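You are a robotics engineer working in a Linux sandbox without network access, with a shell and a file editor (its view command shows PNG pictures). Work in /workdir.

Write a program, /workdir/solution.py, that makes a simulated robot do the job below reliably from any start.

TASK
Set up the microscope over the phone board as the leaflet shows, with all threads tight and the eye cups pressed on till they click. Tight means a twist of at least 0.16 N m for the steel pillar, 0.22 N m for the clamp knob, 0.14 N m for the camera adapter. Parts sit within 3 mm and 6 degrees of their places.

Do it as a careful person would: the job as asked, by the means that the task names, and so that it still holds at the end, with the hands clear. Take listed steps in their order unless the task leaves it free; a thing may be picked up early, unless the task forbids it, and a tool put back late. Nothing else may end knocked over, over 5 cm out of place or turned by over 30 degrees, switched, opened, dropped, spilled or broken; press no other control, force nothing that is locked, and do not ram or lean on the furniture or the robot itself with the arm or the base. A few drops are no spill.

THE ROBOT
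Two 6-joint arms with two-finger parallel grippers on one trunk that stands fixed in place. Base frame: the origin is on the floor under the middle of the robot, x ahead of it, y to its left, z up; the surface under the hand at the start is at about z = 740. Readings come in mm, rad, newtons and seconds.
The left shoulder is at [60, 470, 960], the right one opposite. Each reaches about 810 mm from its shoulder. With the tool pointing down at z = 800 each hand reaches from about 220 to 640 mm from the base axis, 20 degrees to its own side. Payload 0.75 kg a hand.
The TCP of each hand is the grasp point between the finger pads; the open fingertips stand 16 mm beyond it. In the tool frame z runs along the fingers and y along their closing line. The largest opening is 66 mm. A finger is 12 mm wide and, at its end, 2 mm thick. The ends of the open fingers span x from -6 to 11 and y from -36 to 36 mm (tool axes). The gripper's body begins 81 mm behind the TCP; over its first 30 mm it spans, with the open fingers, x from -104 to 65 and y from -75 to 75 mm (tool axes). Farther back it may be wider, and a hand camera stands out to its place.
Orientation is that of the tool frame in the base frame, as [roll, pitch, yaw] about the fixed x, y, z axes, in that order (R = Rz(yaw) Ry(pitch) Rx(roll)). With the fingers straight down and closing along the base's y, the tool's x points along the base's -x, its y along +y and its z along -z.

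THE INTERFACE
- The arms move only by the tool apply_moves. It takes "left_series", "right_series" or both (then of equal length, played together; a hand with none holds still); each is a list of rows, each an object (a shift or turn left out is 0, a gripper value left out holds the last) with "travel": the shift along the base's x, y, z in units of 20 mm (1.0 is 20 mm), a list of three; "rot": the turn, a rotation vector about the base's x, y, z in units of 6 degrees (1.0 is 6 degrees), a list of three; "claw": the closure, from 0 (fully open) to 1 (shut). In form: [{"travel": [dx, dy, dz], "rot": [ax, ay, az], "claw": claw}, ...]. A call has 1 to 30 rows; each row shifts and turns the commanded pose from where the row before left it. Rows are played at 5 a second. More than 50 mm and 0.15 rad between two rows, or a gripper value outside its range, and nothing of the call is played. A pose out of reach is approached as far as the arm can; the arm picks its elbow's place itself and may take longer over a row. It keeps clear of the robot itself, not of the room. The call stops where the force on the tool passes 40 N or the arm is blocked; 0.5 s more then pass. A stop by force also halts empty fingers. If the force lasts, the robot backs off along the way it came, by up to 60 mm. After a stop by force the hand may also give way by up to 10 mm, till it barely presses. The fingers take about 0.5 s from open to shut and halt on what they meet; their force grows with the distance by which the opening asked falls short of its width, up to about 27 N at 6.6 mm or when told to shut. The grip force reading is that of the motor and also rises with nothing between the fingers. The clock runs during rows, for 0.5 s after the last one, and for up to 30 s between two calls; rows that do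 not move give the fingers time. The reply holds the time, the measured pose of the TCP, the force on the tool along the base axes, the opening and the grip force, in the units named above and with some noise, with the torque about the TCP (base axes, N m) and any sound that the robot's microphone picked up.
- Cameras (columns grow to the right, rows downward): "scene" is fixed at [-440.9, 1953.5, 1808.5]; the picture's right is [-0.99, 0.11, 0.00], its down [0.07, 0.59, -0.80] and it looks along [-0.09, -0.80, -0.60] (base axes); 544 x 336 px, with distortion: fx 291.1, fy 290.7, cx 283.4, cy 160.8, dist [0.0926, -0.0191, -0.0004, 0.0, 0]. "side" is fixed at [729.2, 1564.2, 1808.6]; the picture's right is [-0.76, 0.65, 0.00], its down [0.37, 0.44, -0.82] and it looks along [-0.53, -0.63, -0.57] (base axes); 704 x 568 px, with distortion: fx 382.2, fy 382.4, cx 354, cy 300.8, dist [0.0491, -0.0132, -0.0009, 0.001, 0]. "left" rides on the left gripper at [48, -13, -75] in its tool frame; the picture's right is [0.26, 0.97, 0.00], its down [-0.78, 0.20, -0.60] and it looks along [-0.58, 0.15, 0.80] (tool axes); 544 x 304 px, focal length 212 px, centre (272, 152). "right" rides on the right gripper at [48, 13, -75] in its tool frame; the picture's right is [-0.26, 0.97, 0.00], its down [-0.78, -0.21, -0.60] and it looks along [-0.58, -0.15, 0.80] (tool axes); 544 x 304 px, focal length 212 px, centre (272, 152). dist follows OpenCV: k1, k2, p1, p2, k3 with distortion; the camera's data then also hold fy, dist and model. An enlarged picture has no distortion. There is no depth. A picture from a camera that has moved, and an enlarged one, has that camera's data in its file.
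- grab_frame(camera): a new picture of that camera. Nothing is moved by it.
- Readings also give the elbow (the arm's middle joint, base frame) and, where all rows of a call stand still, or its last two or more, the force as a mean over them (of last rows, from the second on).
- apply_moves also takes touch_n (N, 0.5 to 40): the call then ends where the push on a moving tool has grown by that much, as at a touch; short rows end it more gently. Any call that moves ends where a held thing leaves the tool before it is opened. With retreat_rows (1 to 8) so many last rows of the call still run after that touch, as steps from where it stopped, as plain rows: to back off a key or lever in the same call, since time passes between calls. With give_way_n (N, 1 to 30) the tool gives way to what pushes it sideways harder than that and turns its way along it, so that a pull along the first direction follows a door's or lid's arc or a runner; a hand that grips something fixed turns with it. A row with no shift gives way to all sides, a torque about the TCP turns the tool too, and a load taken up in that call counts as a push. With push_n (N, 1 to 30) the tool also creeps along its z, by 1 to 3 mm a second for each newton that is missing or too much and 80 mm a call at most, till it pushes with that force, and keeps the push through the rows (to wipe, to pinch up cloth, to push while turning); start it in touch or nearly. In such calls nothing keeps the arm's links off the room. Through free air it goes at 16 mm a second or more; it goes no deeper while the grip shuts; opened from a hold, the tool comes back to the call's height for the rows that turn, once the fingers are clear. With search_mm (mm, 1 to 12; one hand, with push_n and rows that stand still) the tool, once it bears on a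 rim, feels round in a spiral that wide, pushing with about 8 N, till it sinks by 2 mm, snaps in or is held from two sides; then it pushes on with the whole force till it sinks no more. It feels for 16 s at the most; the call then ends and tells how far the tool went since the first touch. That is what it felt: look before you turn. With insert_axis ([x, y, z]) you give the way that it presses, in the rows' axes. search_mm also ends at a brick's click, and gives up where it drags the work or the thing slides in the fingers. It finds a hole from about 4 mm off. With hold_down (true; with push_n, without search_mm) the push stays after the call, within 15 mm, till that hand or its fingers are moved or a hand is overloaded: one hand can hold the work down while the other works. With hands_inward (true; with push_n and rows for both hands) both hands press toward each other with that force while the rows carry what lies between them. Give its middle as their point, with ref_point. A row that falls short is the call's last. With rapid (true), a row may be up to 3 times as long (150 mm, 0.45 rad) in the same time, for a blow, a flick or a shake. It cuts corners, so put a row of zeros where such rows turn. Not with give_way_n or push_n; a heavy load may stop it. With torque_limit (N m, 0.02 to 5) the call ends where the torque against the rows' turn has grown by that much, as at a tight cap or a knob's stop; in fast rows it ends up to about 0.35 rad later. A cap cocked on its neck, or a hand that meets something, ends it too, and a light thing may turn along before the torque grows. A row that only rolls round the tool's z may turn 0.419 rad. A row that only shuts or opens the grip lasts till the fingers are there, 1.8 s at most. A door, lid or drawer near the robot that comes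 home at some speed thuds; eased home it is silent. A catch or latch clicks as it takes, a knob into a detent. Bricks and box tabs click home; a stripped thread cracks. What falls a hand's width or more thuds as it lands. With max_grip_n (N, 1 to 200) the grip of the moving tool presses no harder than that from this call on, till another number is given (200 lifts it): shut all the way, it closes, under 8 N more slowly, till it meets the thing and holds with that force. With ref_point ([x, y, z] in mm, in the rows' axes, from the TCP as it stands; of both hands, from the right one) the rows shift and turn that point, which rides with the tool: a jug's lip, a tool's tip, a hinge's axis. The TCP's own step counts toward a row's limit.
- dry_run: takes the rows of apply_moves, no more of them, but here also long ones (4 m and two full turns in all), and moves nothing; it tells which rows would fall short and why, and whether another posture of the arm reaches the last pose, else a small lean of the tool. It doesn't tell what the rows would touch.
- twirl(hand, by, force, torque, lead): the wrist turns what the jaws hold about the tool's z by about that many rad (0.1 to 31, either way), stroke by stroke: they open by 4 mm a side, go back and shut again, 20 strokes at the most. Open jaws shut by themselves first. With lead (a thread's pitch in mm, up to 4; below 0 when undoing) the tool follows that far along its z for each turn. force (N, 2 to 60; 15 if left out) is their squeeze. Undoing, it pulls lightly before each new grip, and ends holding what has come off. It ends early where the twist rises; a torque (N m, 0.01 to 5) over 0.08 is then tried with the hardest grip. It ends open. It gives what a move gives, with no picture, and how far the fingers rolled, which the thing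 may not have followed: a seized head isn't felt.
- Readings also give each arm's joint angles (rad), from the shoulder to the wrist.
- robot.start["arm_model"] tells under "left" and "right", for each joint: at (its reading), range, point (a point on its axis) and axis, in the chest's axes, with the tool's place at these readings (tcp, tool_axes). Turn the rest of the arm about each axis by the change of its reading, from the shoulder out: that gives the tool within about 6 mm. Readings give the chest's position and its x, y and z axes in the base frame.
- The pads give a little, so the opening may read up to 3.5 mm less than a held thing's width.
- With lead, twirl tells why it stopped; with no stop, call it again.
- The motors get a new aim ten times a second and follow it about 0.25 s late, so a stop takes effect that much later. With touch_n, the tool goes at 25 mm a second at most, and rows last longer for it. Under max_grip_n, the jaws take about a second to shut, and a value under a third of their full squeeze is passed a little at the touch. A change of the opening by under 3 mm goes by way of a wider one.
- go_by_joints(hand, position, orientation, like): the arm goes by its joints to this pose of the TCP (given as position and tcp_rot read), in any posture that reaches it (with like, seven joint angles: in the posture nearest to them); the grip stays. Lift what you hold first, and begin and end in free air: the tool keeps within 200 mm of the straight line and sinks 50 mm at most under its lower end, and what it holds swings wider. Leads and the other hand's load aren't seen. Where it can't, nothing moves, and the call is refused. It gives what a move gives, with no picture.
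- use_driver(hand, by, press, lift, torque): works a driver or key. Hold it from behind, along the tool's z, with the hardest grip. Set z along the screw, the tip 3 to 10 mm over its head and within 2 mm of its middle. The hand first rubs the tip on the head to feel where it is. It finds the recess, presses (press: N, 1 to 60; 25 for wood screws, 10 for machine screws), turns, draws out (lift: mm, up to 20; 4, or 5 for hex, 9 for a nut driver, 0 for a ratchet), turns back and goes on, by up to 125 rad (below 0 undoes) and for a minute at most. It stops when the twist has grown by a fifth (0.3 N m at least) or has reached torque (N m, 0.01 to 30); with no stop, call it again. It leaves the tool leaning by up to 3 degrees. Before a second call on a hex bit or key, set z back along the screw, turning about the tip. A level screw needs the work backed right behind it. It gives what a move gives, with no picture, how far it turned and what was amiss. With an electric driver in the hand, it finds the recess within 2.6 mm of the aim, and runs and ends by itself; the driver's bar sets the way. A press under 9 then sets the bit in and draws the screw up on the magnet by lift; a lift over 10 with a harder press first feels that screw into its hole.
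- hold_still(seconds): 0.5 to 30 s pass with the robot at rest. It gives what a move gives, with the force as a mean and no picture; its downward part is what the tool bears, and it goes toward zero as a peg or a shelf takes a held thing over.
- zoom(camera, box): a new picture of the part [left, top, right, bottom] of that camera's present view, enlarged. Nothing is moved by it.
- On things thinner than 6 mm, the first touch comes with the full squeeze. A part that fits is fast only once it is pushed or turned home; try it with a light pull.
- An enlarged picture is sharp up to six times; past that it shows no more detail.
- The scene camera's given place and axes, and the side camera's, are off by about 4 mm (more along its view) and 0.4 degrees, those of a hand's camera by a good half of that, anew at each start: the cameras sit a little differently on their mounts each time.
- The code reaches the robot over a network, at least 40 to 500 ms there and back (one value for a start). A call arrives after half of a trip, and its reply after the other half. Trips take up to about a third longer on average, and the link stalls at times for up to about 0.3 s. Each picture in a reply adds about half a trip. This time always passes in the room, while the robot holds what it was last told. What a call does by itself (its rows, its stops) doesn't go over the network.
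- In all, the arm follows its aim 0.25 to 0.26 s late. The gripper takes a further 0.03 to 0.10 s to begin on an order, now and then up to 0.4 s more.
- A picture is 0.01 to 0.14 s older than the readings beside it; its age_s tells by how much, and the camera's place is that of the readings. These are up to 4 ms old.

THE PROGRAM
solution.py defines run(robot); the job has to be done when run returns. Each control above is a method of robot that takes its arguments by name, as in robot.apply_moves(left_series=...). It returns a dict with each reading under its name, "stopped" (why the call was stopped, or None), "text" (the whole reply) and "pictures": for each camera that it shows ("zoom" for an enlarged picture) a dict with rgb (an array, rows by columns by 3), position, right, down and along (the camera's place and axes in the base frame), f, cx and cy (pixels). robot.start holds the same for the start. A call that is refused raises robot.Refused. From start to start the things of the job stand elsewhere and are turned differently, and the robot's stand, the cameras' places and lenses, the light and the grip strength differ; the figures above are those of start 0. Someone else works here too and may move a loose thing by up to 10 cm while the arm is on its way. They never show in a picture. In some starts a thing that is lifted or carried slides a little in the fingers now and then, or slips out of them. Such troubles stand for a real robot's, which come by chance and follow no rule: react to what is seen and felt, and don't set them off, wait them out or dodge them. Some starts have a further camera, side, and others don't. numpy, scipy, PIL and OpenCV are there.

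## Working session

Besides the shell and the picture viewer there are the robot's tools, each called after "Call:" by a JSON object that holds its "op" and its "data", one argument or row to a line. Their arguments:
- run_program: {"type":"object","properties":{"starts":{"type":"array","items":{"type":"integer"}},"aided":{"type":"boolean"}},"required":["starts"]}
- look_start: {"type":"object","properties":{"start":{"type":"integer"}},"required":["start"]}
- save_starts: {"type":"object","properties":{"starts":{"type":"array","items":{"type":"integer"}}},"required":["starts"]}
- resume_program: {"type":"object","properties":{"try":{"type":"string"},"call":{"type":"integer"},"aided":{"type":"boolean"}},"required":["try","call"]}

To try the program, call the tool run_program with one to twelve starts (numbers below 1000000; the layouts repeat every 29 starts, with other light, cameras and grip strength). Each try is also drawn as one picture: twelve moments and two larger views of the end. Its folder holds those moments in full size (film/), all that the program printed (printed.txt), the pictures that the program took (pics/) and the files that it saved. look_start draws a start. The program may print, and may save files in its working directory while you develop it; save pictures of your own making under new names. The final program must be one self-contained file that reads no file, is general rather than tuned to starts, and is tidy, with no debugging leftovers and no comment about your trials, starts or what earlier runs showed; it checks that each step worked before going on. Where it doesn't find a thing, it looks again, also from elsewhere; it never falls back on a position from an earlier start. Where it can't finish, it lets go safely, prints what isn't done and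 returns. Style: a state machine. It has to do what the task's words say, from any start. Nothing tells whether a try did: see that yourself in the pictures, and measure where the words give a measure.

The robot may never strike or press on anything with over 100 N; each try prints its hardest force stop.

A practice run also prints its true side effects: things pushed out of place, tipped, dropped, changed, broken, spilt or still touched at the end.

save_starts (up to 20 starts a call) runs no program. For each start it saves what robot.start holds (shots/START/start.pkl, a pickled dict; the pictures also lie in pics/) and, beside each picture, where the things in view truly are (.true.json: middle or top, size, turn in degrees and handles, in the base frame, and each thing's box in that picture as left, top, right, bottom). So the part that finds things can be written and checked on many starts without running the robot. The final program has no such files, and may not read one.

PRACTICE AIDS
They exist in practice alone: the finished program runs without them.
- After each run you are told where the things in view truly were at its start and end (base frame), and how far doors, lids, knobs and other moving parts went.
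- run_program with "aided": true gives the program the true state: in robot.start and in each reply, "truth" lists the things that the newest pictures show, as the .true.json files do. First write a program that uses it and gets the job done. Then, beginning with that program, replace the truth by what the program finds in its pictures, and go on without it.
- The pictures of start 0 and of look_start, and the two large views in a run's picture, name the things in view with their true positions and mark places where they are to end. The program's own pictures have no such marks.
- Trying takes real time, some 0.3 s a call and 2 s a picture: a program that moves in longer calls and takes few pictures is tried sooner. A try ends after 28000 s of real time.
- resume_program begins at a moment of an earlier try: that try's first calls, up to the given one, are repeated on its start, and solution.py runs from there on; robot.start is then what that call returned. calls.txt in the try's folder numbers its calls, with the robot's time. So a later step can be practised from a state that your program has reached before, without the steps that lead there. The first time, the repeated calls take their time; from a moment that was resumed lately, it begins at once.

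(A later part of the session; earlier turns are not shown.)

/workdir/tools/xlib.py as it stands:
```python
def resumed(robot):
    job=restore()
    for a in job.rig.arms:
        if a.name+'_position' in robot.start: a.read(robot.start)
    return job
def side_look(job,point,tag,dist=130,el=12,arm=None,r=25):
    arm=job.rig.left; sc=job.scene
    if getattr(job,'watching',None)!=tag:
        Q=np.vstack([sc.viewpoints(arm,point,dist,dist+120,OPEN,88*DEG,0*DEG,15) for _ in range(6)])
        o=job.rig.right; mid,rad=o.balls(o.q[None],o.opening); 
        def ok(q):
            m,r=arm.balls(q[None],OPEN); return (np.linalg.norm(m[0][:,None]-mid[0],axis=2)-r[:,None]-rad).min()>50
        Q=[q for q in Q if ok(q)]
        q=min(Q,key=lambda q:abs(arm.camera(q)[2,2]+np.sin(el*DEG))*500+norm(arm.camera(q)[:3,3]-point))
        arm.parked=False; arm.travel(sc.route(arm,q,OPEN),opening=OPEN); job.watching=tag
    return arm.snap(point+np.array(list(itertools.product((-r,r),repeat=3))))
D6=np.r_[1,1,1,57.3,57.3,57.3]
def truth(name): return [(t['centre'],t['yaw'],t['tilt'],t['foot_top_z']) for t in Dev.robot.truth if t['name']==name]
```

```bash
cd /workdir; cat src/80_skills*
```

```text
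# --------------------------------------------------------------------------
# Skills: looking, taking, fitting, screwing
# --------------------------------------------------------------------------

# How far a part that is held by a round neck may have rolled between the fingers.
ROLLS = {"spot lamp": 5.5 * DEG}


class Lost(Trouble):
    """A thing is not where it was thought to be."""


class Grip:
    """A part between the fingers, at the pose T in the tool frame; `first` is where it was first seen there."""

    def __init__(self, thing, hold, T):
        self.thing, self.hold, self.T, self.first, self.weight = thing, hold, T, None, thing.weight

    def balls(self):
        patches = self.thing.shape.patches[::3]
        return np.c_[apply(self.T, patches[:, :3] - 2 * patches[:, 3:6]), np.full(len(patches), 3.0)]


class Eyes:
    """Measures poses with a hand's camera. They come out in that arm's own reckoning,
    so what is left of its calibration errors cancels."""

    LITTLE, ENOUGH = 10, 30

    def __init__(self, scene):
        self.scene = scene

    def on_table(self, arm, thing):
        picture = arm.snap(thing.corners(14))
        seen = Thing(thing.name, thing.T)
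        fit = Fit([picture], [seen], [looseness(seen, 3.5, 5.0)], [t for t in self.scene.things if t is not thing])
        fit.run()
        note("table", thing.name, fit.share(seen), offset(thing.T, seen.T) * D6, fit=fit)  # DEV
        if fit.share(seen) < 0.5 or self.quarter(picture, thing, seen.T) is not QUARTERS[0]:
            raise Lost(f"the {thing.name} is not where it was")
        ray, sunk = seen.middle - picture.T[:3, 3], TABLE - 0.5 - seen.bottom()
        thing.T = pose(p=ray / ray[2] * sunk) @ seen.T if lying(seen.T) and sunk > 0 else seen.T
        return thing.T

    def quarter(self, picture, thing, T):
        """A lamp's square foot looks alike from four sides; tells by its head how it is turned from T."""
        shares, others = [], [t for t in self.scene.things if t is not thing]
        for turn in QUARTERS if thing.name == "spot lamp" else ():
            seen = Body(thing.shape, T @ turn)
            fit = Fit([picture], [seen], [Unknown(seen.T @ shift(0, 0, 30), spread(1.5, 1.5, 3, 4), [seen])], others)
            fit.run(2)
            shares.append(fit.share(seen) - 0.02 * (turn is not QUARTERS[0]))
            note("quarter", len(shares), fit.share(seen), fit=fit)  # DEV
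        return QUARTERS[np.argmax(shares or 0)]

    def in_hand(self, arm, picture):
        """Measures how the part sits between the fingers, where it may have slid or swung; tells
        whether it was seen."""
        grip, best = arm.held, (0.0, None)
        start = grip.T if grip.first is None else grip.first
        others = [t for t in self.scene.things if t is not grip.thing]
        for slack, swing in ((1, 0), (3, 0), (3, 18), (3, -18), (3, 40), (3, -40), (3, 65), (3, -65)):
            pad = picture.tool @ grip.hold.pad
            seen = Body(grip.thing.shape, pad @ turn_y(swing * DEG) @ inv(grip.hold.pad) @ start)
            cov = np.diag((np.array([1.5 * slack, 0.4, 1.5 * slack, DEG, 3 * DEG * slack, 1.2 * DEG]) ** 2))
            axis = (inv(pad) @ seen.T)[:3, 2]
            cov[3:, 3:] += np.outer(axis, axis) * ROLLS.get(grip.thing.name, 0) ** 2
            fit = Fit([picture], [seen], [Unknown(pad, cov, [seen])], others)
            fit.run()
            T = unspun(grip.thing, inv(picture.tool) @ seen.T, grip.T)
            note("hand", grip.thing.name, slack, swing, fit.share(seen), offset(grip.T, T) * D6, "open", arm.opening, fit=fit)  # DEV
            merit = fit.share(seen) - 0.3 * max(norm(offset(grip.T, T)[3:]) - 0.6, 0)
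            if merit > best[0] + 0.04:
                best = merit, T
            if best[0] > (0.68 if slack == 1 else 0.56):
                break
        if best[0] < 0.45:
            return False
        change = offset(start, best[1])
        if grip.first is None or norm(change[:3]) > 3 or norm(change[3:]) > 4 * DEG:
            grip.first = best[1]
        grip.T = best[1]
        return True

    def on_stand(self, arm, picture, thing, play, certain=False, swing=0.0):
        """Fits the picture to the stand, with each part within its play and the swivels within `swing`
        degrees more, and lets the stand follow what was seen. Returns one thing's pose for this arm and
        its pose on its host. Too little showing of it or, where it is `certain` to be there, of the
        whole stand, counts as a loss."""
        camera, scene = picture.T, self.scene
        stand = {t: Body(t.shape, t.T) for t in scene.stand()}
        others = [stand.get(t, t) for t in scene.things if not (arm.held and t is arm.held.thing)]
        picture.blockers = self.blockers(arm)
        about, movers = pose(p=picture.tool[:3, 3]), {}
        for mover in [t for t in stand if t is thing or t.name in PLAY]:
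            riders = [stand[t] for t in stand if mover in t.chain()]
            if mover is thing or sum(picture.outline(rider, others)[3].sum() for rider in riders) > 3:
                turns = swing * (1 + SWIVELS.index(mover.name)) if mover.name in SWIVELS else 0
                cov = (play if mover is thing else PLAY[mover.name]) + spread(0, 0, 0, turns)
                movers[mover] = Unknown(mover.T, cov, riders)
                for host in set(mover.chain()[1:]) & set(movers):
                    movers[host].children.append(movers[mover])
        unknowns = [Unknown(about, spread(1.5, 1.2, 0.3, 0.5), [picture])] + list(movers.values())
        if thing is scene.base and play[0, 0] > 4:
            unknowns.append(unknowns.pop(0))
        fit, seen = Fit([picture], list(stand.values()), unknowns, others), stand[thing]
        if play[0, 0] > 50:
            fit.glance(0)
        fit.run()
        T, change = unspun(thing, seen.T, movers[thing].start), camera @ inv(picture.T)
        note("stand", thing.name, fit.share(seen), fit.share(*stand.values()), "of %.0f" % fit.support.get(id(seen), (0, 0))[1], "arm", offset(thing.T, change @ thing.T) * D6, "play", offset(movers[thing].start, T) * D6, "swivel", np.array([offset(u.start, u.T)[5] / DEG for t, u in movers.items() if t.name in SWIVELS]), fit=fit)  # DEV
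        picture.T = camera
        if (fit.share(*stand.values()) if certain else fit.share(seen)) < 0.45:
            raise Lost(f"the {thing.name} is not where it was")
        for mover, unknown in movers.items():
            if mover is scene.base or mover.name in PLAY:
                scene.follow(mover, offset(unknown.start, unknown.T))
        scene.slide(change, about[:3, 3], 0.7)
        return change @ T, thing.host and inv(stand[thing.host].T) @ T

    def seat(self, arm, picture, thing, play):
        """How a part of the stand sits on its host."""
        T, seat = self.on_stand(arm, picture, thing, play)
        return seat @ self.quarter(picture, thing, T)

    def track(self, arm, picture, thing):
        """The pose of a part of the stand for this arm, or None where too little shows to tell."""
        play = PLAY.get(thing.name, spread(0.3, 0.3, 0.15, 0.05))
        sight = self.sight(arm, picture.q, *self.scene.stand())
        for swing in (0.0, 4.0) if sight > self.LITTLE else ():
            with contextlib.suppress(Lost):
                return self.on_stand(arm, picture, thing, play, True, swing)[0]
        if sight > self.ENOUGH:
            raise Lost(f"the {thing.name} is not where it was")

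    @staticmethod
    def blockers(arm):
        """What rides with the hand's camera, in its axes."""
        back = inv(arm.mount())
        load = [Body(arm.held.thing.shape, back @ arm.held.T, 0.8)] if arm.held else []
        return finger_bodies(back, arm.opening) + load

    def sight(self, arm, q, *things):
        """How much of the things' edges the hand's camera would show at this posture."""
        others = [t for t in self.scene.things if not (arm.held and t is arm.held.thing)]
        picture = arm.rig.blank(arm.camera(q), self.blockers(arm))
        return sum(picture.outline(thing, others)[3].sum() for thing in things)

    def view(self, arm, things, near, far, margin, earlier=()):
        """A picture of the things from a nearby spot that shows much of each, and from another side than
        the earlier pictures."""
        def distance(q):
            alike = sum(max(40 - angle_between(arm.camera(q)[:3, 2], p.T[:3, 2]) / DEG, 0) for p in earlier)
            return norm((q - arm.goal) * LEVERS) + 50 * alike
        corners = np.vstack([thing.corners(margin) for thing in things])
        postures = self.scene.viewpoints(arm, corners.mean(0), near, far, arm.opening, 58 * DEG)
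        postures = sorted(postures, key=distance)[:48 // (1 + len(earlier)):4 // (1 + len(earlier))]
        if not postures:
            raise Lost(f"the {arm.name} arm has nowhere to look at the {things[0].name} from")
        self.scene.go(arm, max(postures, key=lambda q: np.prod([1 + self.sight(arm, q, t) for t in things])))
        return arm.snap(corners)

    def identify(self, arm, suspect, low, least):
        """Takes a close look from three sides at where a part seems to lie; returns the part if the
        `least` share of its edges is there."""
        known, size, pictures = self.scene.things, suspect.shape.size, []
        self.scene.things = known + [suspect]
        with contextlib.suppress(Trouble):
            arm.fingers(OPEN)
            while len(pictures) < 3:
                pictures.append(self.view(arm, [suspect], 120 + size, 200 + 1.5 * size, 30, pictures))
        self.scene.things = known
        save_survey(pictures)  # DEV
        if len(pictures) > 1:
            near = within(25 + size / 3, suspect.middle)
            found = Hunt(pictures, known, low).suspects(suspect.name, near, 1, 15, [suspect.T])
            note("IDENTIFIED", [(t.middle, t.T[2, :3], round(s, 2)) for t, s in found], truth(suspect.name))  # DEV
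            return next((thing for thing, share in found if share > least), None)

    def find_stand(self, arm):
        """Measures the whole stand anew, since twisting and pressing shift the base and turn the swivels."""
        base = self.scene.base
        chief = [base] + [t for t in self.scene.stand() if t.name in SWIVELS]
        for reach in (4.0, 4.0, 15.0, 30.0):
            with contextlib.suppress(Lost):
                picture = self.view(arm, chief, 220, 320, 2 * reach)
                self.on_stand(arm, picture, base, spread(reach, 0.3, 0.1, reach / 2), swing=4.0)
                return self.on_stand(arm, picture, base, spread(1, 0.3, 0.1, 0.5))
        raise Trouble("the base is not where it was")


def unspun(thing, T, like):
    """A round thing's turn about its axis cannot be seen, so it keeps the one it had."""
    return T @ turn_z(-offset(like, T)[5]) if thing.name in ROUND else T


class Hands:
    # Spots beside a place to look at it from: the distance, the bearing and the slope.
    LOOKOUTS = [(0, 0, 0), (30, 0, 0.2), (45, 70, 0.2), (45, -70, 0.2), (60, 0, 0.2)] + [
        (d, side * a, rise) for d, a in ((80, 70), (125, 80)) for rise in (0.2, -0.2) for side in (1, -1)]

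    def __init__(self, scene):
        self.scene, self.eyes = scene, Eyes(scene)

    @staticmethod
    def holds(arm, width):
        return width - 5 < arm.opening < width + 2.5

    def close(self, arm, width):
        arm.fingers(width + 2, 0)
        note("close", arm.opening, width, arm.grip)  # DEV
        if not self.holds(arm, width):
            raise Lost("the fingers did not close on the part")

    def locate(self, arm, thing):
        if not thing.host:
            return self.eyes.on_table(arm, thing)
        return self.eyes.on_stand(arm, arm.snap(thing.corners(20)), thing, spread(1, 2, 1.5, 2))[0]

    @staticmethod
    def approach(arm, tool, gap):
        """Brings the open hand to a pose that is `gap` over what the part lies on. The last bit of a low
        way is crept, and taken again a little higher if the fingers bear on that."""
        arm.reach(tool @ shift(0, 0, -BACK / 2), 4.0)
        if gap > 4:
            return arm.reach(tool, 1.1, 40)
        tool = shift(0, 0, np.clip(0.3 - gap, 0, 3)) @ tool
        for limit in (1.6, 2.0, 2.5, 5.0):
            arm.reach(tool @ shift(0, 0, -6), 2.0, 40)
            with contextlib.suppress(Blocked):
                arm.slide(tool, 14)
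                note("crept", gap, (arm.tool() - tool)[:3, 3], arm.miss(), arm.force)  # DEV
                if arm.miss() < limit:
                    return
            lag = (arm.tool() - tool)[2, 3]
            if lag > 1.4:
                tool = shift(0, 0, min(lag - 0.7, 1.2)) @ tool
            else:
                arm.correct(0.25)
        raise Blocked(f"something is in the {arm.name} hand's way")

    def seize(self, leg):
        """Closes the hand on the part where it is, and returns that pose."""
        arm, thing, grasp = leg.arm, leg.thing, leg.pick @ leg.hold.T
        self.scene.go(arm, arm.solve(thing.T @ grasp @ shift(0, 0, -BACK)), leg.hold.opening)
        T = self.locate(arm, thing)
        middles, radii = arm.balls(arm.solve(T @ grasp)[None], leg.hold.opening)
        floor = max(Thing(thing.name, T).bottom(), TABLE - 3) if leg.source.shallow else TABLE
        gap = self.scene.gaps(middles, radii, [] if thing.host else self.scene.stand())[1:].min(initial=Scene.FAR)
        self.approach(arm, T @ grasp, min((middles[..., 2] - radii).min() - floor, gap))
        self.close(arm, leg.hold.width)
        held = inv(arm.tool()) @ T @ leg.pick
        held[1, 3] -= (held @ leg.hold.T @ leg.hold.pad)[1, 3]
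        arm.held = Grip(thing, leg.hold, held)
        return T

    def take(self, leg):
        arm, thing = leg.arm, leg.thing
        self.seize(leg)
        self.scene.mount(thing, None, None)
        thing.turned, thing.twists = 0.0, []
        if not leg.source.host and strain(arm.goal, arm.load) > HARD:
            self.haul(arm)
        arm.slide(leg.source.lifted(leg.source.over + 9) @ arm.tool(arm.goal), 45)
        note("lifted lag", (arm.goal - arm.q) * 1000, arm.force)  # DEV
        self.look_at_load(leg)

    def haul(self, arm):
        """Draws a load that is too heavy to be raised so far out over the table, till it no longer is."""
        start = shift(0, 0, 4) @ arm.tool(arm.goal)
        inward, ways = unit((arm.shoulder - start[:3, 3]) * (1, 1, 0)), []
        for angle in range(-60, 61, 15):
            along = apply(turn_z(angle * DEG), inward)
            way = arm.solve(np.array([pose(p=d * along) @ start for d in range(0, 170, 6)]))
            way = way[:np.argmax(strain(way, arm.load) < EASY) + 1]
            if len(way) > 1 and leeway(way).min() > 0:
                balls = arm.balls(way, arm.opening, arm.held.balls())
                gaps = self.scene.gaps(*balls, self.scene.obstacles(arm.held.thing))
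                ways.append((min(gaps[1:].min(initial=15), 15) - len(way) / 4, gaps.min(), way))
< truncated lines 282-291 >
...ing.name} slipped out")
        if not self.eyes.in_hand(arm, picture) and leg.target.host:
            raise Trouble(f"the {grip.thing.name} is not seen in the hand")

    def look(self, leg):
        """Measures the held part and its place in one picture."""
        arm, place = leg.arm, leg.target
        mouth = apply(place.T, list(itertools.product((-32, 32), (-32, 32), (place.rise - 22, place.rise))))
        picture = arm.snap(np.vstack([mouth, Body(leg.thing.shape, arm.tool() @ arm.held.T).corners(5)]))
        self.look_at_load(leg, picture)
        host = self.eyes.track(arm, picture, place.host) if place.host else None
        leg.goal = leg.sighted = leg.sighted if host is None else host @ place.seat @ leg.put

    def hover(self, leg):
        """Brings the part over its place, by way of a spot from which the camera sees that place."""
        arm, place = leg.arm, leg.target
        above = place.lifted(place.over) @ place.T @ leg.put @ inv(arm.held.T)
        back = unit((arm.mount()[:3, 2] @ above[:3, :3].T) * (-1, -1, 0))
        spots = arm.solve(np.array([pose(p=d * (apply(turn_z(a * DEG), back) + rise * UP)) @ above
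                                    for d, a, rise in self.LOOKOUTS]))
        usable = (leeway(spots) > 0.1) & (self.scene.room(arm, spots, arm.opening) > 6)
        sights = np.array([self.eyes.sight(arm, q, place.host) if place.host else 0 for q in spots]) * usable
        spot = np.argmax(sights >= min(0.6 * sights.max(), 40))
        note("sights", sights)  # DEV
        if place.host and self.eyes.sight(arm, spots[spot], *self.scene.stand()) < self.eyes.ENOUGH:
            self.eyes.find_stand(arm)
        leg.sighted = place.T @ leg.put
        self.scene.go(arm, spots[spot])
        self.look(leg)
        if spot:
            self.scene.go(arm, self.way_in(leg)[0])
            self.look_at_load(leg)
        leg.entry = arm.tool(self.way_in(leg)[0])

    def way_in(self, leg, top=None):
        """The postures over, at and in the part's place, as the part now sits in the hand."""
        arm, place = leg.arm, leg.target
        lifts = np.array([place.lifted(height) for height in (top or place.over, place.rise, 0)])
        way, known = (arm.solve(lifts @ goal @ inv(arm.held.T)) for goal in (leg.goal, place.T @ leg.put))
        leg.gap = self.scene.gaps(*arm.balls(known, leg.hold.width + 2), self.scene.obstacles(leg.thing)).min()
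        if leeway(way).min() < -0.03 or leg.gap < (-3.5 if place.host else -10):
            leg.tries += 2
            raise Trouble(f"the {leg.thing.name} sits badly in the hand")
        return way

    @staticmethod
    def lower(leg):
        """Sets the part down on the table, or as low as the fingers let it."""
        bottom = shift(0, 0, max(-leg.gap, 0)) @ leg.tool(0)
        leg.arm.reach(shift(0, 0, 4) @ bottom, 2.5)
        with contextlib.suppress(Blocked):
            leg.arm.slide(shift(0, 0, -1.5) @ bottom, 12)
        if (leg.arm.tool() - bottom)[2, 3] > 8:
            raise Blocked(f"something lies under the {leg.thing.name}")

    def insert(self, leg):
        """Feels the part into its place. Where it bears on the rim, it is lifted and tried a little aside,
        and a little turned if it may have rolled."""
        arm, place, roll = leg.arm, leg.target, ROLLS.get(leg.thing.name, 0)
        for k in range(6 if place.shallow else 12):
            side = 0.65 * np.sqrt(max(k - 1, 0)) * np.array([np.cos(2.4 * k), np.sin(2.4 * k)]) * (not place.shallow)
            leg.goal = leg.goal @ shift(*side, 0) @ turn_z(-roll * np.sin(1.9 * max(k - 1, 0)))
            self.descend(leg)
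            note("try", k, side, leg.foot())  # DEV
            if self.lay(leg) if place.shallow else self.feed(leg, 6 + 4 * (k > 5)):
                return
            arm.slide(leg.tool(place.rise + 13), 35)
            arm.sync()
            self.look(leg)
            self.way_in(leg, place.rise + 8)
        raise Trouble(f"the {leg.thing.name} does not go in")

    @staticmethod
    def descend(leg):
        """Comes down to just over the rim in steps, each of which takes out some of the last one's miss."""
        for height in (8, 4.5, 2, 5, 2, 5, 2):
            leg.arm.slide(leg.tool(leg.target.rise + height), 30)
            if norm(leg.foot()[:2]) > 7:
                raise Blocked(f"something holds the {leg.thing.name} back")
            leg.arm.correct(0.4)
            if height < 3 and norm(leg.foot()[:2]) < 1.2:
                break

    def lay(self, leg):
        """Lowers a flat part between its rims, as far as the fingers let it, and sees whether it got there."""
        with contextlib.suppress(Blocked):
            leg.arm.slide(leg.tool(max(-leg.gap - 0.8, -2)), 10)
        self.look(leg)
        foot, rise = leg.foot(), leg.target.rise
        note("  lay", foot, leg.gap, leg.arm.force)  # DEV
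        return abs(foot[:2]).max() < 0.55 + 0.2 * rise and foot[2] < max(0.4 + rise / 2, 1.8 - leg.gap)

    def feed(self, leg, most):
        """Moves the part down its axis, giving way to the sides. Where it is held up, the hand pushes
        harder, on the rim with a little over `most` newtons; tells whether the part got home."""
        arm, place, force = leg.arm, leg.target, 0.0
        height, bottom, deep = place.rise, place.catch, place.rise - 5
        for _ in range(16):
            step = 16 if height < deep else 2
            try:
                arm.slide(leg.tool(max(height - step, bottom - 1)), 8 + step,
                          push=-force * leg.goal[:3, 2] if force else None)
            except Blocked:
                force += 3.5
            before, height = height, leg.foot()[2]
            note("  feed", force, leg.foot(), offset(leg.goal, arm.tool() @ arm.held.T)[3:] / DEG, arm.force, arm.opening)  # DEV
            if not self.holds(arm, leg.hold.width):
                raise Lost(f"the {leg.thing.name} slipped out")
            if height < bottom - 5 or norm(offset(leg.sighted, leg.goal)[:2]) > 10:
                raise Blocked(f"the {leg.thing.name} has missed its place")
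            sinks = height < before - 0.4 * min(step, 3)
            if (force and sinks) or height < deep:
                leg.comply()
            if sinks:
                force = min(force, 3.5)
            elif force > 3 and height < bottom + min(2.5, 0.5 + (place.rise - bottom) / 3):
                return True
            elif force > (10 if height < deep else most):
                return False
            else:
                force += 3.5
        return False

    def press(self, leg, heard):
        """Presses the part on, harder each time, till the robot has heard more clicks than before."""
        for force in (5, 9, 13):
            if leg.arm.rig.clicks > heard:
                break
            leg.arm.slide(leg.tool(0), 12, push=-force * leg.goal[:3, 2])
            note("press", force, leg.foot(), leg.arm.force, leg.arm.rig.clicks)  # DEV
        return leg.arm.rig.clicks > heard

    def align(self, leg):
        """Grips the head and moves it, with the focus arm, to where it belongs over the base."""
        arm, head, force = leg.arm, leg.thing, 0.0
        correction = inv(head.T) @ leg.target.T
        leg.goal = self.seize(leg) @ correction
        arm.held.weight = 0.0
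        for _ in range(14):
            arm.slide(leg.tool(0), 20, push=force * leg.goal[:3, 1])
            miss = leg.foot()[1]
            note("  align", force, leg.foot(), offset(leg.goal, arm.tool() @ arm.held.T)[3:] / DEG, arm.force)  # DEV
            if abs(miss) < 0.4:
                break
            force = np.clip(force * (force * miss < 0) - np.clip(0.7 * miss, -1.5, 1.5), -8, 8)
        self.let_go(leg)

    def shove(self, leg):
        """Pushes the part with the shut fingers, for as long as that goes easily."""
        arm, tools = leg.arm, leg.stroke
        self.scene.go(arm, arm.solve(tools[0]), 0)
        arm.reach(tools[1], 2.0, 30)
        for tool in tools[2:]:
            arm.slide(tool, 15)
            note("pushed", (arm.tool() - tool)[:3, 3], arm.force)  # DEV
            if arm.miss() > 5:
                break
        arm.slide(pose(p=(tools[1] - tools[2])[:3, 3] / 2) @ arm.tool() @ shift(0, 0, -BACK), 40)

    def let_go(self, leg):
        """Eases off, opens and draws back."""
        arm, grip = leg.arm, leg.arm.held
        here = arm.tool()
        grip.thing.T, arm.held = here @ grip.T, None
        arm.fingers(grip.hold.opening)
        arm.slide(here @ shift(0, 0, -BACK), 50)

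    def withdraw(self, leg):
        """Draws a carried part out of its place, or the open hand off the part."""
        arm = leg.arm
        if self.carries(leg):
            depth = leg.target.over - leg.foot()[2] if leg.target.host else 16.0
            if norm(leg.foot()[:2]) < 35 and depth > 2:
                tops = np.array([leg.target.lifted(height) @ arm.tool() for height in np.linspace(depth, 0, 12)])
                short = np.argmax(np.r_[leeway(arm.solve(tops[:-1])) > -0.05, True])
                arm.slide(tops[short], 35)
                if short and leg.entry is not None:
                    arm.slide(leg.entry, 35)
            return
        if arm.held and not leg.thing.host:
            leg.thing.T = arm.tool() @ arm.held.T
        arm.held = None
        arm.fingers(leg.hold.opening)
        if leg.thing.shape.distance(apply(inv(leg.thing.T) @ arm.tool(), [TIP * UP]))[0] < 12:
            with contextlib.suppress(Trouble):
                arm.slide(arm.tool() @ shift(0, 0, -BACK), 50)

    def carries(self, leg):
        return bool(leg.arm.held) and not leg.thing.host and self.holds(leg.arm, leg.hold.width)


class Screwing:
    """Turns a part in by swinging the whole hand round its axis, stroke by stroke. The joints'
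    friction shows in the twist that is read, so the twist counts from what the free turns gave."""

    PIECE, PROBE = 33 * DEG, 11 * DEG

    def __init__(self, hands, leg):
        self.hands, self.leg, self.arm, self.scene = hands, leg, leg.arm, hands.scene
        self.thing, self.lead = leg.thing, leg.target.pitch / (2 * np.pi)
        self.mount()
        on, back = swings(self.scene, self.arm, leg.thing, leg.hold, leg.goal, leg.target.catch)
        self.low, self.high = -min(on[0], 170 * DEG), min(back[0], 170 * DEG)
        note("sweep", self.low / DEG, self.high / DEG)  # DEV
        if self.high - self.low < 30 * DEG:
            raise Trouble(f"there is no room to turn the {leg.thing.name}")

    def mount(self):
        self.scene.mount(self.thing, self.leg.target.host, self.leg.target.seat @ shift(0, 0, self.height))

    def grasp(self, angle, height):
        return self.leg.goal @ shift(0, 0, height) @ turn_z(angle) @ self.leg.hold.T

    @property
    def angle(self):
        return heading(inv(self.leg.goal) @ self.arm.tool() @ inv(self.leg.hold.T))

    @property
    def height(self):
        return max(self.leg.target.catch - self.lead * self.thing.turned, 0)

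    def rise(self, k):
        """By how much the k-th twist from the end exceeds that of the free turns near its angle."""
        if len(self.thing.twists) < 10:
            return 0.0
        angles, twists, heights = np.array(self.thing.twists).T
        free = np.flatnonzero(heights[:-3] > 0.2)
        near = free[np.argsort(abs(angles[free] - angles[-k]))[:max(6, len(free) // 3)]]
        return twists[-k] - np.median(twists[near])

    def homeward(self):
        """A small shift against the swing of the focus arm, if the thread rides on that."""
        for host in self.leg.target.host.chain():
            if host.name == "focus arm":
                return host.T[:3, 1] * np.clip(45 * heading(host.seat), -2, 2)
        return np.zeros(3)

    def tight(self):
        """Whether the twist is well over the one asked for, or has been over it time and again."""
        rises = np.array([self.rise(k) for k in range(1, 11)]) / self.leg.target.twist
        return (rises[:3].min() > 0.6 and rises[:3].mean() > 1.35) or (rises > 1.15).sum() > 3

    def stroke(self):
        """One swing in pieces, short ones where the twist rises; tells whether the part is tight."""
        arm, leg = self.arm, self.leg
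        start, first, done = inv(leg.goal) @ arm.tool(), self.angle, 0.0
        way = inv(leg.goal)[:3, :3] @ self.homeward()
        while first - done > self.low + 3 * DEG:
            left = first - done - self.low
            piece = left / np.ceil(left / (self.PROBE if self.rise(1) > 0.55 * leg.target.twist else self.PIECE))
            path = arm.solve(np.array([leg.goal @ pose(p=way * min(a, 1) - self.lead * a * UP) @ turn_z(-a) @ start
                                       for a in done + np.linspace(0, piece, 10)]))
            arm.follow(arm.timed(path, 150), push=-2.5 * UP)
            done, self.thing.turned = done + piece, self.thing.turned + piece
            lever = (arm.tool() - leg.goal)[:3, 3] / 1000
            self.thing.twists.append((first - done, arm.moment[2] + np.cross(lever, arm.force)[2], self.height))
            note("  piece %.0f at %.0f twist %.2f rise %.2f" % (self.thing.turned / DEG, (first - done) / DEG, self.thing.twists[-1][1], self.rise(1)), (arm.tool() - arm.tool(arm.goal))[:3, 3], arm.opening)  # DEV
            if self.tight():
                return True
            if not self.hands.holds(arm, leg.hold.width):
                break
        return False

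    def regrip(self):
        """Lets go, swings back, finds the axis again and closes on it."""
        arm, leg, thing = self.arm, self.leg, self.leg.thing
        arm.held = None
        self.mount()
        arm.fingers(leg.hold.width + 14)
        path = arm.solve(np.array([self.grasp(a, self.height) for a in np.linspace(self.angle, self.high, 30)]))
        arm.follow(arm.timed(path, 230))
        with contextlib.suppress(Lost):
            own, seat = self.hands.eyes.on_stand(arm, arm.snap(thing.corners(25)), thing, spread(0.3, 1.2, 0.1, 0.01),
                                                 swing=1.5)
            note("height", self.height, (inv(leg.target.seat) @ seat)[2, 3], truth(thing.name))  # DEV
            leg.goal = leg.goal @ shift(*apply(inv(leg.goal) @ own, leg.hold.point)[:2], 0)
        arm.reach(self.grasp(self.high, self.height), 2.0)
        self.hands.close(arm, leg.hold.width)
        point = apply(leg.goal, leg.hold.point + self.height * UP)
        leg.goal = pose(p=-apply(inv(arm.tool()), point)[1] * arm.tool()[:3, 1] * (1, 1, 0)) @ leg.goal
        arm.held = Grip(thing, leg.hold, inv(arm.tool()) @ leg.goal @ shift(0, 0, self.height))
        arm.held.weight = 0.0

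    def run(self):
        most = max(self.leg.target.catch / self.lead, self.thing.turned - 2 * np.pi) + 4 * np.pi
        self.arm.held.weight *= 0.5
        while not self.stroke():
            if self.thing.turned > most:
                raise Trouble(f"the {self.leg.thing.name} does not get tight")
            self.regrip()
```

```bash
cd /workdir; cat src/50_scene*; cat tools/ends.py; cat tools/rp.py
```

```text
# --------------------------------------------------------------------------
# The scene: what stands where, and ways through it
# --------------------------------------------------------------------------

class Thing(Body):
    """A part of the kit or another known thing. Once mounted, it has the pose `seat` on its `host`."""

    def __init__(self, name, T):
        super().__init__(SHAPES[name], T)
        self.name, self.weight, self.host, self.seat = name, WEIGHTS.get(name, 0.3), None, None
        self.turned, self.twists = 0.0, []

    def bottom(self):
        return apply(self.T, self.shape.skin[:, :3])[:, 2].min()

    def chain(self):
        return [self] + (self.host.chain() if self.host else [])


def block(low, high, T=EYE):
    """A space that the arms keep out of."""
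    return Body(Shape(1e4).box(low, high, GREY).done(), T)


class Scene:
    FAR = 50.0

    def __init__(self):
        self.base, self.things, self.blocks = None, [], []
        self.trunk = block((-300, -570, 0), (188, 570, 840))
        for y in (470, -470):
            self.trunk.shape.lathe([(116, 840, 945, GREY)], shift(60, y, 0))
        self.random = np.random.default_rng(1)

    def named(self, name):
        return [thing for thing in self.things if thing.name == name]

    def mount(self, thing, host, seat):
        thing.host, thing.seat = host, seat
        for each in sorted(self.things, key=lambda t: len(t.chain())):
            if each.host:
                each.T = each.host.T @ each.seat

    def stand(self):
        """The base and all that is mounted on it, hosts first."""
        return sorted((t for t in self.things if t.chain()[-1] is self.base), key=lambda t: len(t.chain()))

    def follow(self, thing, change):
        """Lets a part of the stand take as much of a small change as its seat allows."""
        slides = thing.name in ("base", "stage mat", "phone board", "brass washer")
        step = nudge(change * (slides, slides, 0, 0, 0, thing.name not in ROUND))
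        thing.T = thing.T @ step
        self.mount(thing, thing.host, thing.host and thing.seat @ step)

    def slide(self, change, point, share):
        """Moves the base over the table by a share of what a change of pose does at a point."""
        moved = pose(p=point + share * (apply(change, point) - point) * (1, 1, 0))
        moved = moved @ turn_z(share * heading(change)) @ pose(p=-point)
        self.base.T = moved @ self.base.T
        self.mount(self.base, None, None)

    def obstacles(self, *without):
        return [self.trunk] + self.blocks + [t for t in self.things if not any(t is w for w in without)]

    def gaps(self, middles, radii, bodies):
        """The least distance of each row of balls to the table and to each of the bodies."""
        radii = np.broadcast_to(radii, middles.shape[:-1])
        gaps = [(middles[..., 2] - radii).min(-1) - TABLE]
        low, high = middles.min((0, 1)) - radii.max() - self.FAR, middles.max((0, 1)) + radii.max() + self.FAR
        for body in bodies:
            if norm(body.middle - np.clip(body.middle, low, high)) < body.shape.size:
                near = ((middles - body.middle) ** 2).sum(-1) < (body.shape.size + radii + self.FAR) ** 2
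                gap = np.full(radii.shape, self.FAR)
                gap[near] = body.shape.distance(apply(inv(body.T), middles[near])) - radii[near]
                gaps.append(gap.min(-1))
        return np.minimum(gaps, self.FAR)

    def clearance(self, arm, postures, opening):
        """For each posture, the free space round the arm and what it holds."""
        middles, radii = arm.balls(postures, opening, arm.held and arm.held.balls())
        return self.gaps(middles, radii, self.obstacles(arm.held and arm.held.thing)).min(0)

    def room(self, arm, postures, opening):
        """Like clearance, but the end of the shoulder's strength counts as an obstacle too."""
        spare = np.maximum(600 * (1 - strain(postures, arm.load)), 1)
        return np.minimum(self.clearance(arm, postures, opening), spare)

    def route(self, arm, target, opening=None, margin=22.0):
        """Corners of a free way in joint space from where the arm is to the target."""
        start, opening = arm.goal, max(arm.opening, opening or 0)
        ends = np.array([start, target])
        tight = self.room(arm, ends, opening) - 1.5
        if tight[1] < -8:
            raise Trouble(f"there is no room for the {arm.name} arm where it is to go")

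        def length(a, b):
            return np.linalg.norm((a - b) * LEVERS, axis=-1)

        def free(a, b):
            way = np.linspace(a, b, int(length(a, b) / 12) + 2)
            away = length(way[:, None], ends)
            need = np.maximum(tight + growth * away, np.minimum(tight + 0.2 * away, -4)).min(1).clip(max=margin)
            return all((self.room(arm, way[part], opening) > need[part]).all()
                       for part in (slice(2, None, 6), slice(None)) if len(way[part]))

        def near(q, reach):
            steps = self.random.normal(size=(14, 6)) * (0.4, 0.4, 0.5, 0.5, 0.5, 0.5) + (0, -0.7, 0, 0, 0, 0)
            tool = arm.tool(q)
            exits = arm.solve(np.array([tool @ shift(0, 0, -250 * reach), shift(0, 0, 250 * reach) @ tool]))
            options = np.vstack([exits[abs(exits - q).max(1) < 1], q + reach * steps])
            return [v for v in np.clip(options, LOWEST + 0.1, HIGHEST - 0.1) if free(q, v)]

        for growth in (0.12, 0.05, 0.01):
            if free(start, target):
                return [target]
            firsts, lasts, tried = [start], [target], {(0, 0)}
            for reach in (0.15, 0.3, 0.5, 0.8, 0.4, 1.1):
                firsts, lasts = firsts + near(start, reach), lasts + near(target, reach)
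                pairs = sorted(set(itertools.product(range(len(firsts)), range(len(lasts)))) - tried,
                               key=lambda p: (length(start, firsts[p[0]]) + length(firsts[p[0]], lasts[p[1]])
                                              + length(lasts[p[1]], target)))
                for i, j in pairs[::max(1, len(pairs) // 40)]:
                    tried.add((i, j))
                    if free(firsts[i], lasts[j]):
                        return [firsts[i]] * (i > 0) + [lasts[j]] * (j > 0) + [target]
        raise Trouble(f"there is no free way for the {arm.name} arm")

    def go(self, arm, target, opening=None):
        """Takes the arm to a posture, once the other one is out of the way."""
        for other in arm.rig.arms:
            if other is not arm:
                self.park(other)
        arm.parked = False
        arm.travel(self.route(arm, target, opening), opening)
        arm.sync()

    def park(self, arm):
        if not arm.parked:
            arm.travel(self.route(arm, arm.home))
            arm.sync()
            arm.parked = True

    def viewpoints(self, arm, point, near, far, opening, slant=50 * DEG, above=8 * DEG, margin=22.0):
        """Free postures from which the hand's camera has the point a little above its picture's middle."""
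        count, draw = 4000, self.random.uniform
        angles = np.c_[draw(-np.pi, np.pi, count), np.pi - slant * np.sqrt(draw(0, 1, count)),
                       draw(-np.pi, np.pi, count)]
        cameras = np.tile(EYE, (count, 1, 1))
        cameras[:, :3, :3] = Rotation.from_euler("ZYZ", angles).as_matrix()
        cameras[:, :3, 3] = point - cameras[:, :3, 2] * draw(near, far, (count, 1))
        postures = arm.solve(cameras @ turn_x(-above) @ inv(arm.mount()))
        postures = postures[(leeway(postures) > 0.2) & (abs(postures[:, 3]) < 1.9) & (postures[:, 4] < 1.7)][:400]
        return postures[self.room(arm, postures, opening) > margin] if len(postures) else postures
"""ends.py 'x,y x,y' [names]: the best holds for building each step in at these base places"""
from rp import *
job=S.restore(open(sorted(glob.glob('/workdir/runs/047_start31/state_*_survey.pkl'))[0],'rb').read()); S.Dev.quiet=True; S.Dev.dir='/tmp/re_'
for a in job.rig.arms: a.errors=a.errors*float(os.environ.get('ERR',0))
sc=job.scene; only=sys.argv[2].split(',') if len(sys.argv)>2 else None
for xy in sys.argv[1].split():
    x,y=map(float,xy.split(',')); sc.base.T=S.shift(x,y,740); sc.things=[sc.base]; sc.blocks=[]; print('==',xy)
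    for st in job.steps:
        t=S.Thing(st.name,S.shift(300,300,740)); st.thing=t; pl=job.place_of(st)
        if not only or st.name in only:
            H=S.HOLDS[st.name]; c=job.planner.ends(t,pl).min(2)+np.array([h.cost for h in H]); o=np.argsort(c.ravel())[:int(os.environ.get('N',3))]
            print('  %-15s'%st.name,np.isfinite(c).sum(),' | '.join('%s h%d x%.0f z%.0f t%d %.1f'%('RL'[i//len(H)],i%len(H),H[i%len(H)].point[0],H[i%len(H)].point[2],H[i%len(H)].tilt,c.ravel()[i]) for i in o if np.isfinite(c.ravel()[i])))
        sc.things.append(t); sc.mount(t,pl.host,pl.seat)
"""offline replay: from rp import *; job=at('028_start9',392); job.advance() ..."""
import glob,pickle,sys,types,hashlib,re,os
import numpy as np,cv2
from PIL import Image
np.set_printoptions(precision=2,suppress=True,linewidth=170)
S=types.ModuleType('sol'); sys.modules['sol']=S
for f in sorted(glob.glob('/workdir/src/*.py'))+['/workdir/tools/harness.py','/workdir/tools/xlib.py']:
    exec(compile(open(f).read(),f,'exec'),S.__dict__)
def calls(run):
    out=[]
    with open(f'/workdir/runs/{run}/calls.pkl','rb') as f:
        while True:
            try: out.append(pickle.load(f))
            except EOFError: return out
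def first(run): return int(re.match(r'\[(\d+)',open(f'/workdir/runs/{run}/notes.txt').readline()).group(1))
def index(run):
    p=f'/workdir/runs/{run}/md5.pkl'
    if not os.path.exists(p):
        pickle.dump({hashlib.md5(np.ascontiguousarray(np.array(Image.open(f).convert('RGB')))).hexdigest():f for f in glob.glob(f'/workdir/runs/{run}/pics/*.png')},open(p,'wb'))
    return pickle.load(open(p,'rb'))
class End(BaseException): pass
class Fake:
    class Refused(Exception): pass
    def __init__(self,run,at):
        self.C,self.k0,self.ix=calls(run),first(run),index(run); self.k=at-self.k0; self.start=self.reply(0)
    def reply(self,k):
        r=self.C[k][2]
        if isinstance(r,str): raise self.Refused(r)
        r=dict(r); r['pictures']={n:{**p,'rgb':np.array(Image.open(self.ix[p['rgb']]).convert('RGB'))} for n,p in r['pictures'].items() if p['rgb'] in self.ix}
        return r
    def __getattr__(self,name):
        def call(**kw):
            self.k+=1
            if self.k>=len(self.C) or self.C[self.k][0]!=name: raise End(f'call {self.k+self.k0}: {name}')
            return self.reply(self.k)
        return call
def at(run,call,quiet=False):
    run=run.replace('_','_start') if 'start' not in run else run
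    os.makedirs('/tmp/rp',exist_ok=True); os.system('rm -rf /tmp/rp/*'); S.Dev.dir='/tmp/rp/'; S.Dev.shots=0; S.Dev.quiet=quiet; os.chdir('/tmp/rp')
    S.Logged._log=lambda self,n,kw,r: isinstance(r,dict) and (setattr(self,'truth',r.get('truth',self.truth)))
    fake=Fake(run,call); robot=S.Logged(fake)
    if call==0: return S.Job(robot)
    f=sorted(glob.glob(f'/workdir/runs/{run}/state_{call:04d}_*.pkl'),key=os.path.getmtime)[-1]
    return S.restore(open(f,'rb').read())
def notes(x=None):
    for l in open('/tmp/rp/notes.txt'):
        if not (x and re.search(x,l)) and 'head pan' not in l: print(re.sub(r' +',' ',l.rstrip())[:220])
def steps(job,n=1):
    try:
        for _ in range(n): job.advance()
    except End as e: print('END',e)
def mont(files,cols,out='/tmp/m.png'):
    ims=[cv2.imread(f) if isinstance(f,str) else f for f in files]
    H=max(i.shape[0] for i in ims);W=max(i.shape[1] for i in ims); rows=(len(ims)+cols-1)//cols
    M=np.zeros((rows*H,cols*W,3),np.uint8)
    for k,im in enumerate(ims): M[k//cols*H:k//cols*H+im.shape[0],k%cols*W:k%cols*W+im.shape[1]]=im
    cv2.imwrite(out,M)
def show(cols,*ns): mont(['/tmp/rp/f%03d.jpg'%n for n in ns],cols)
```

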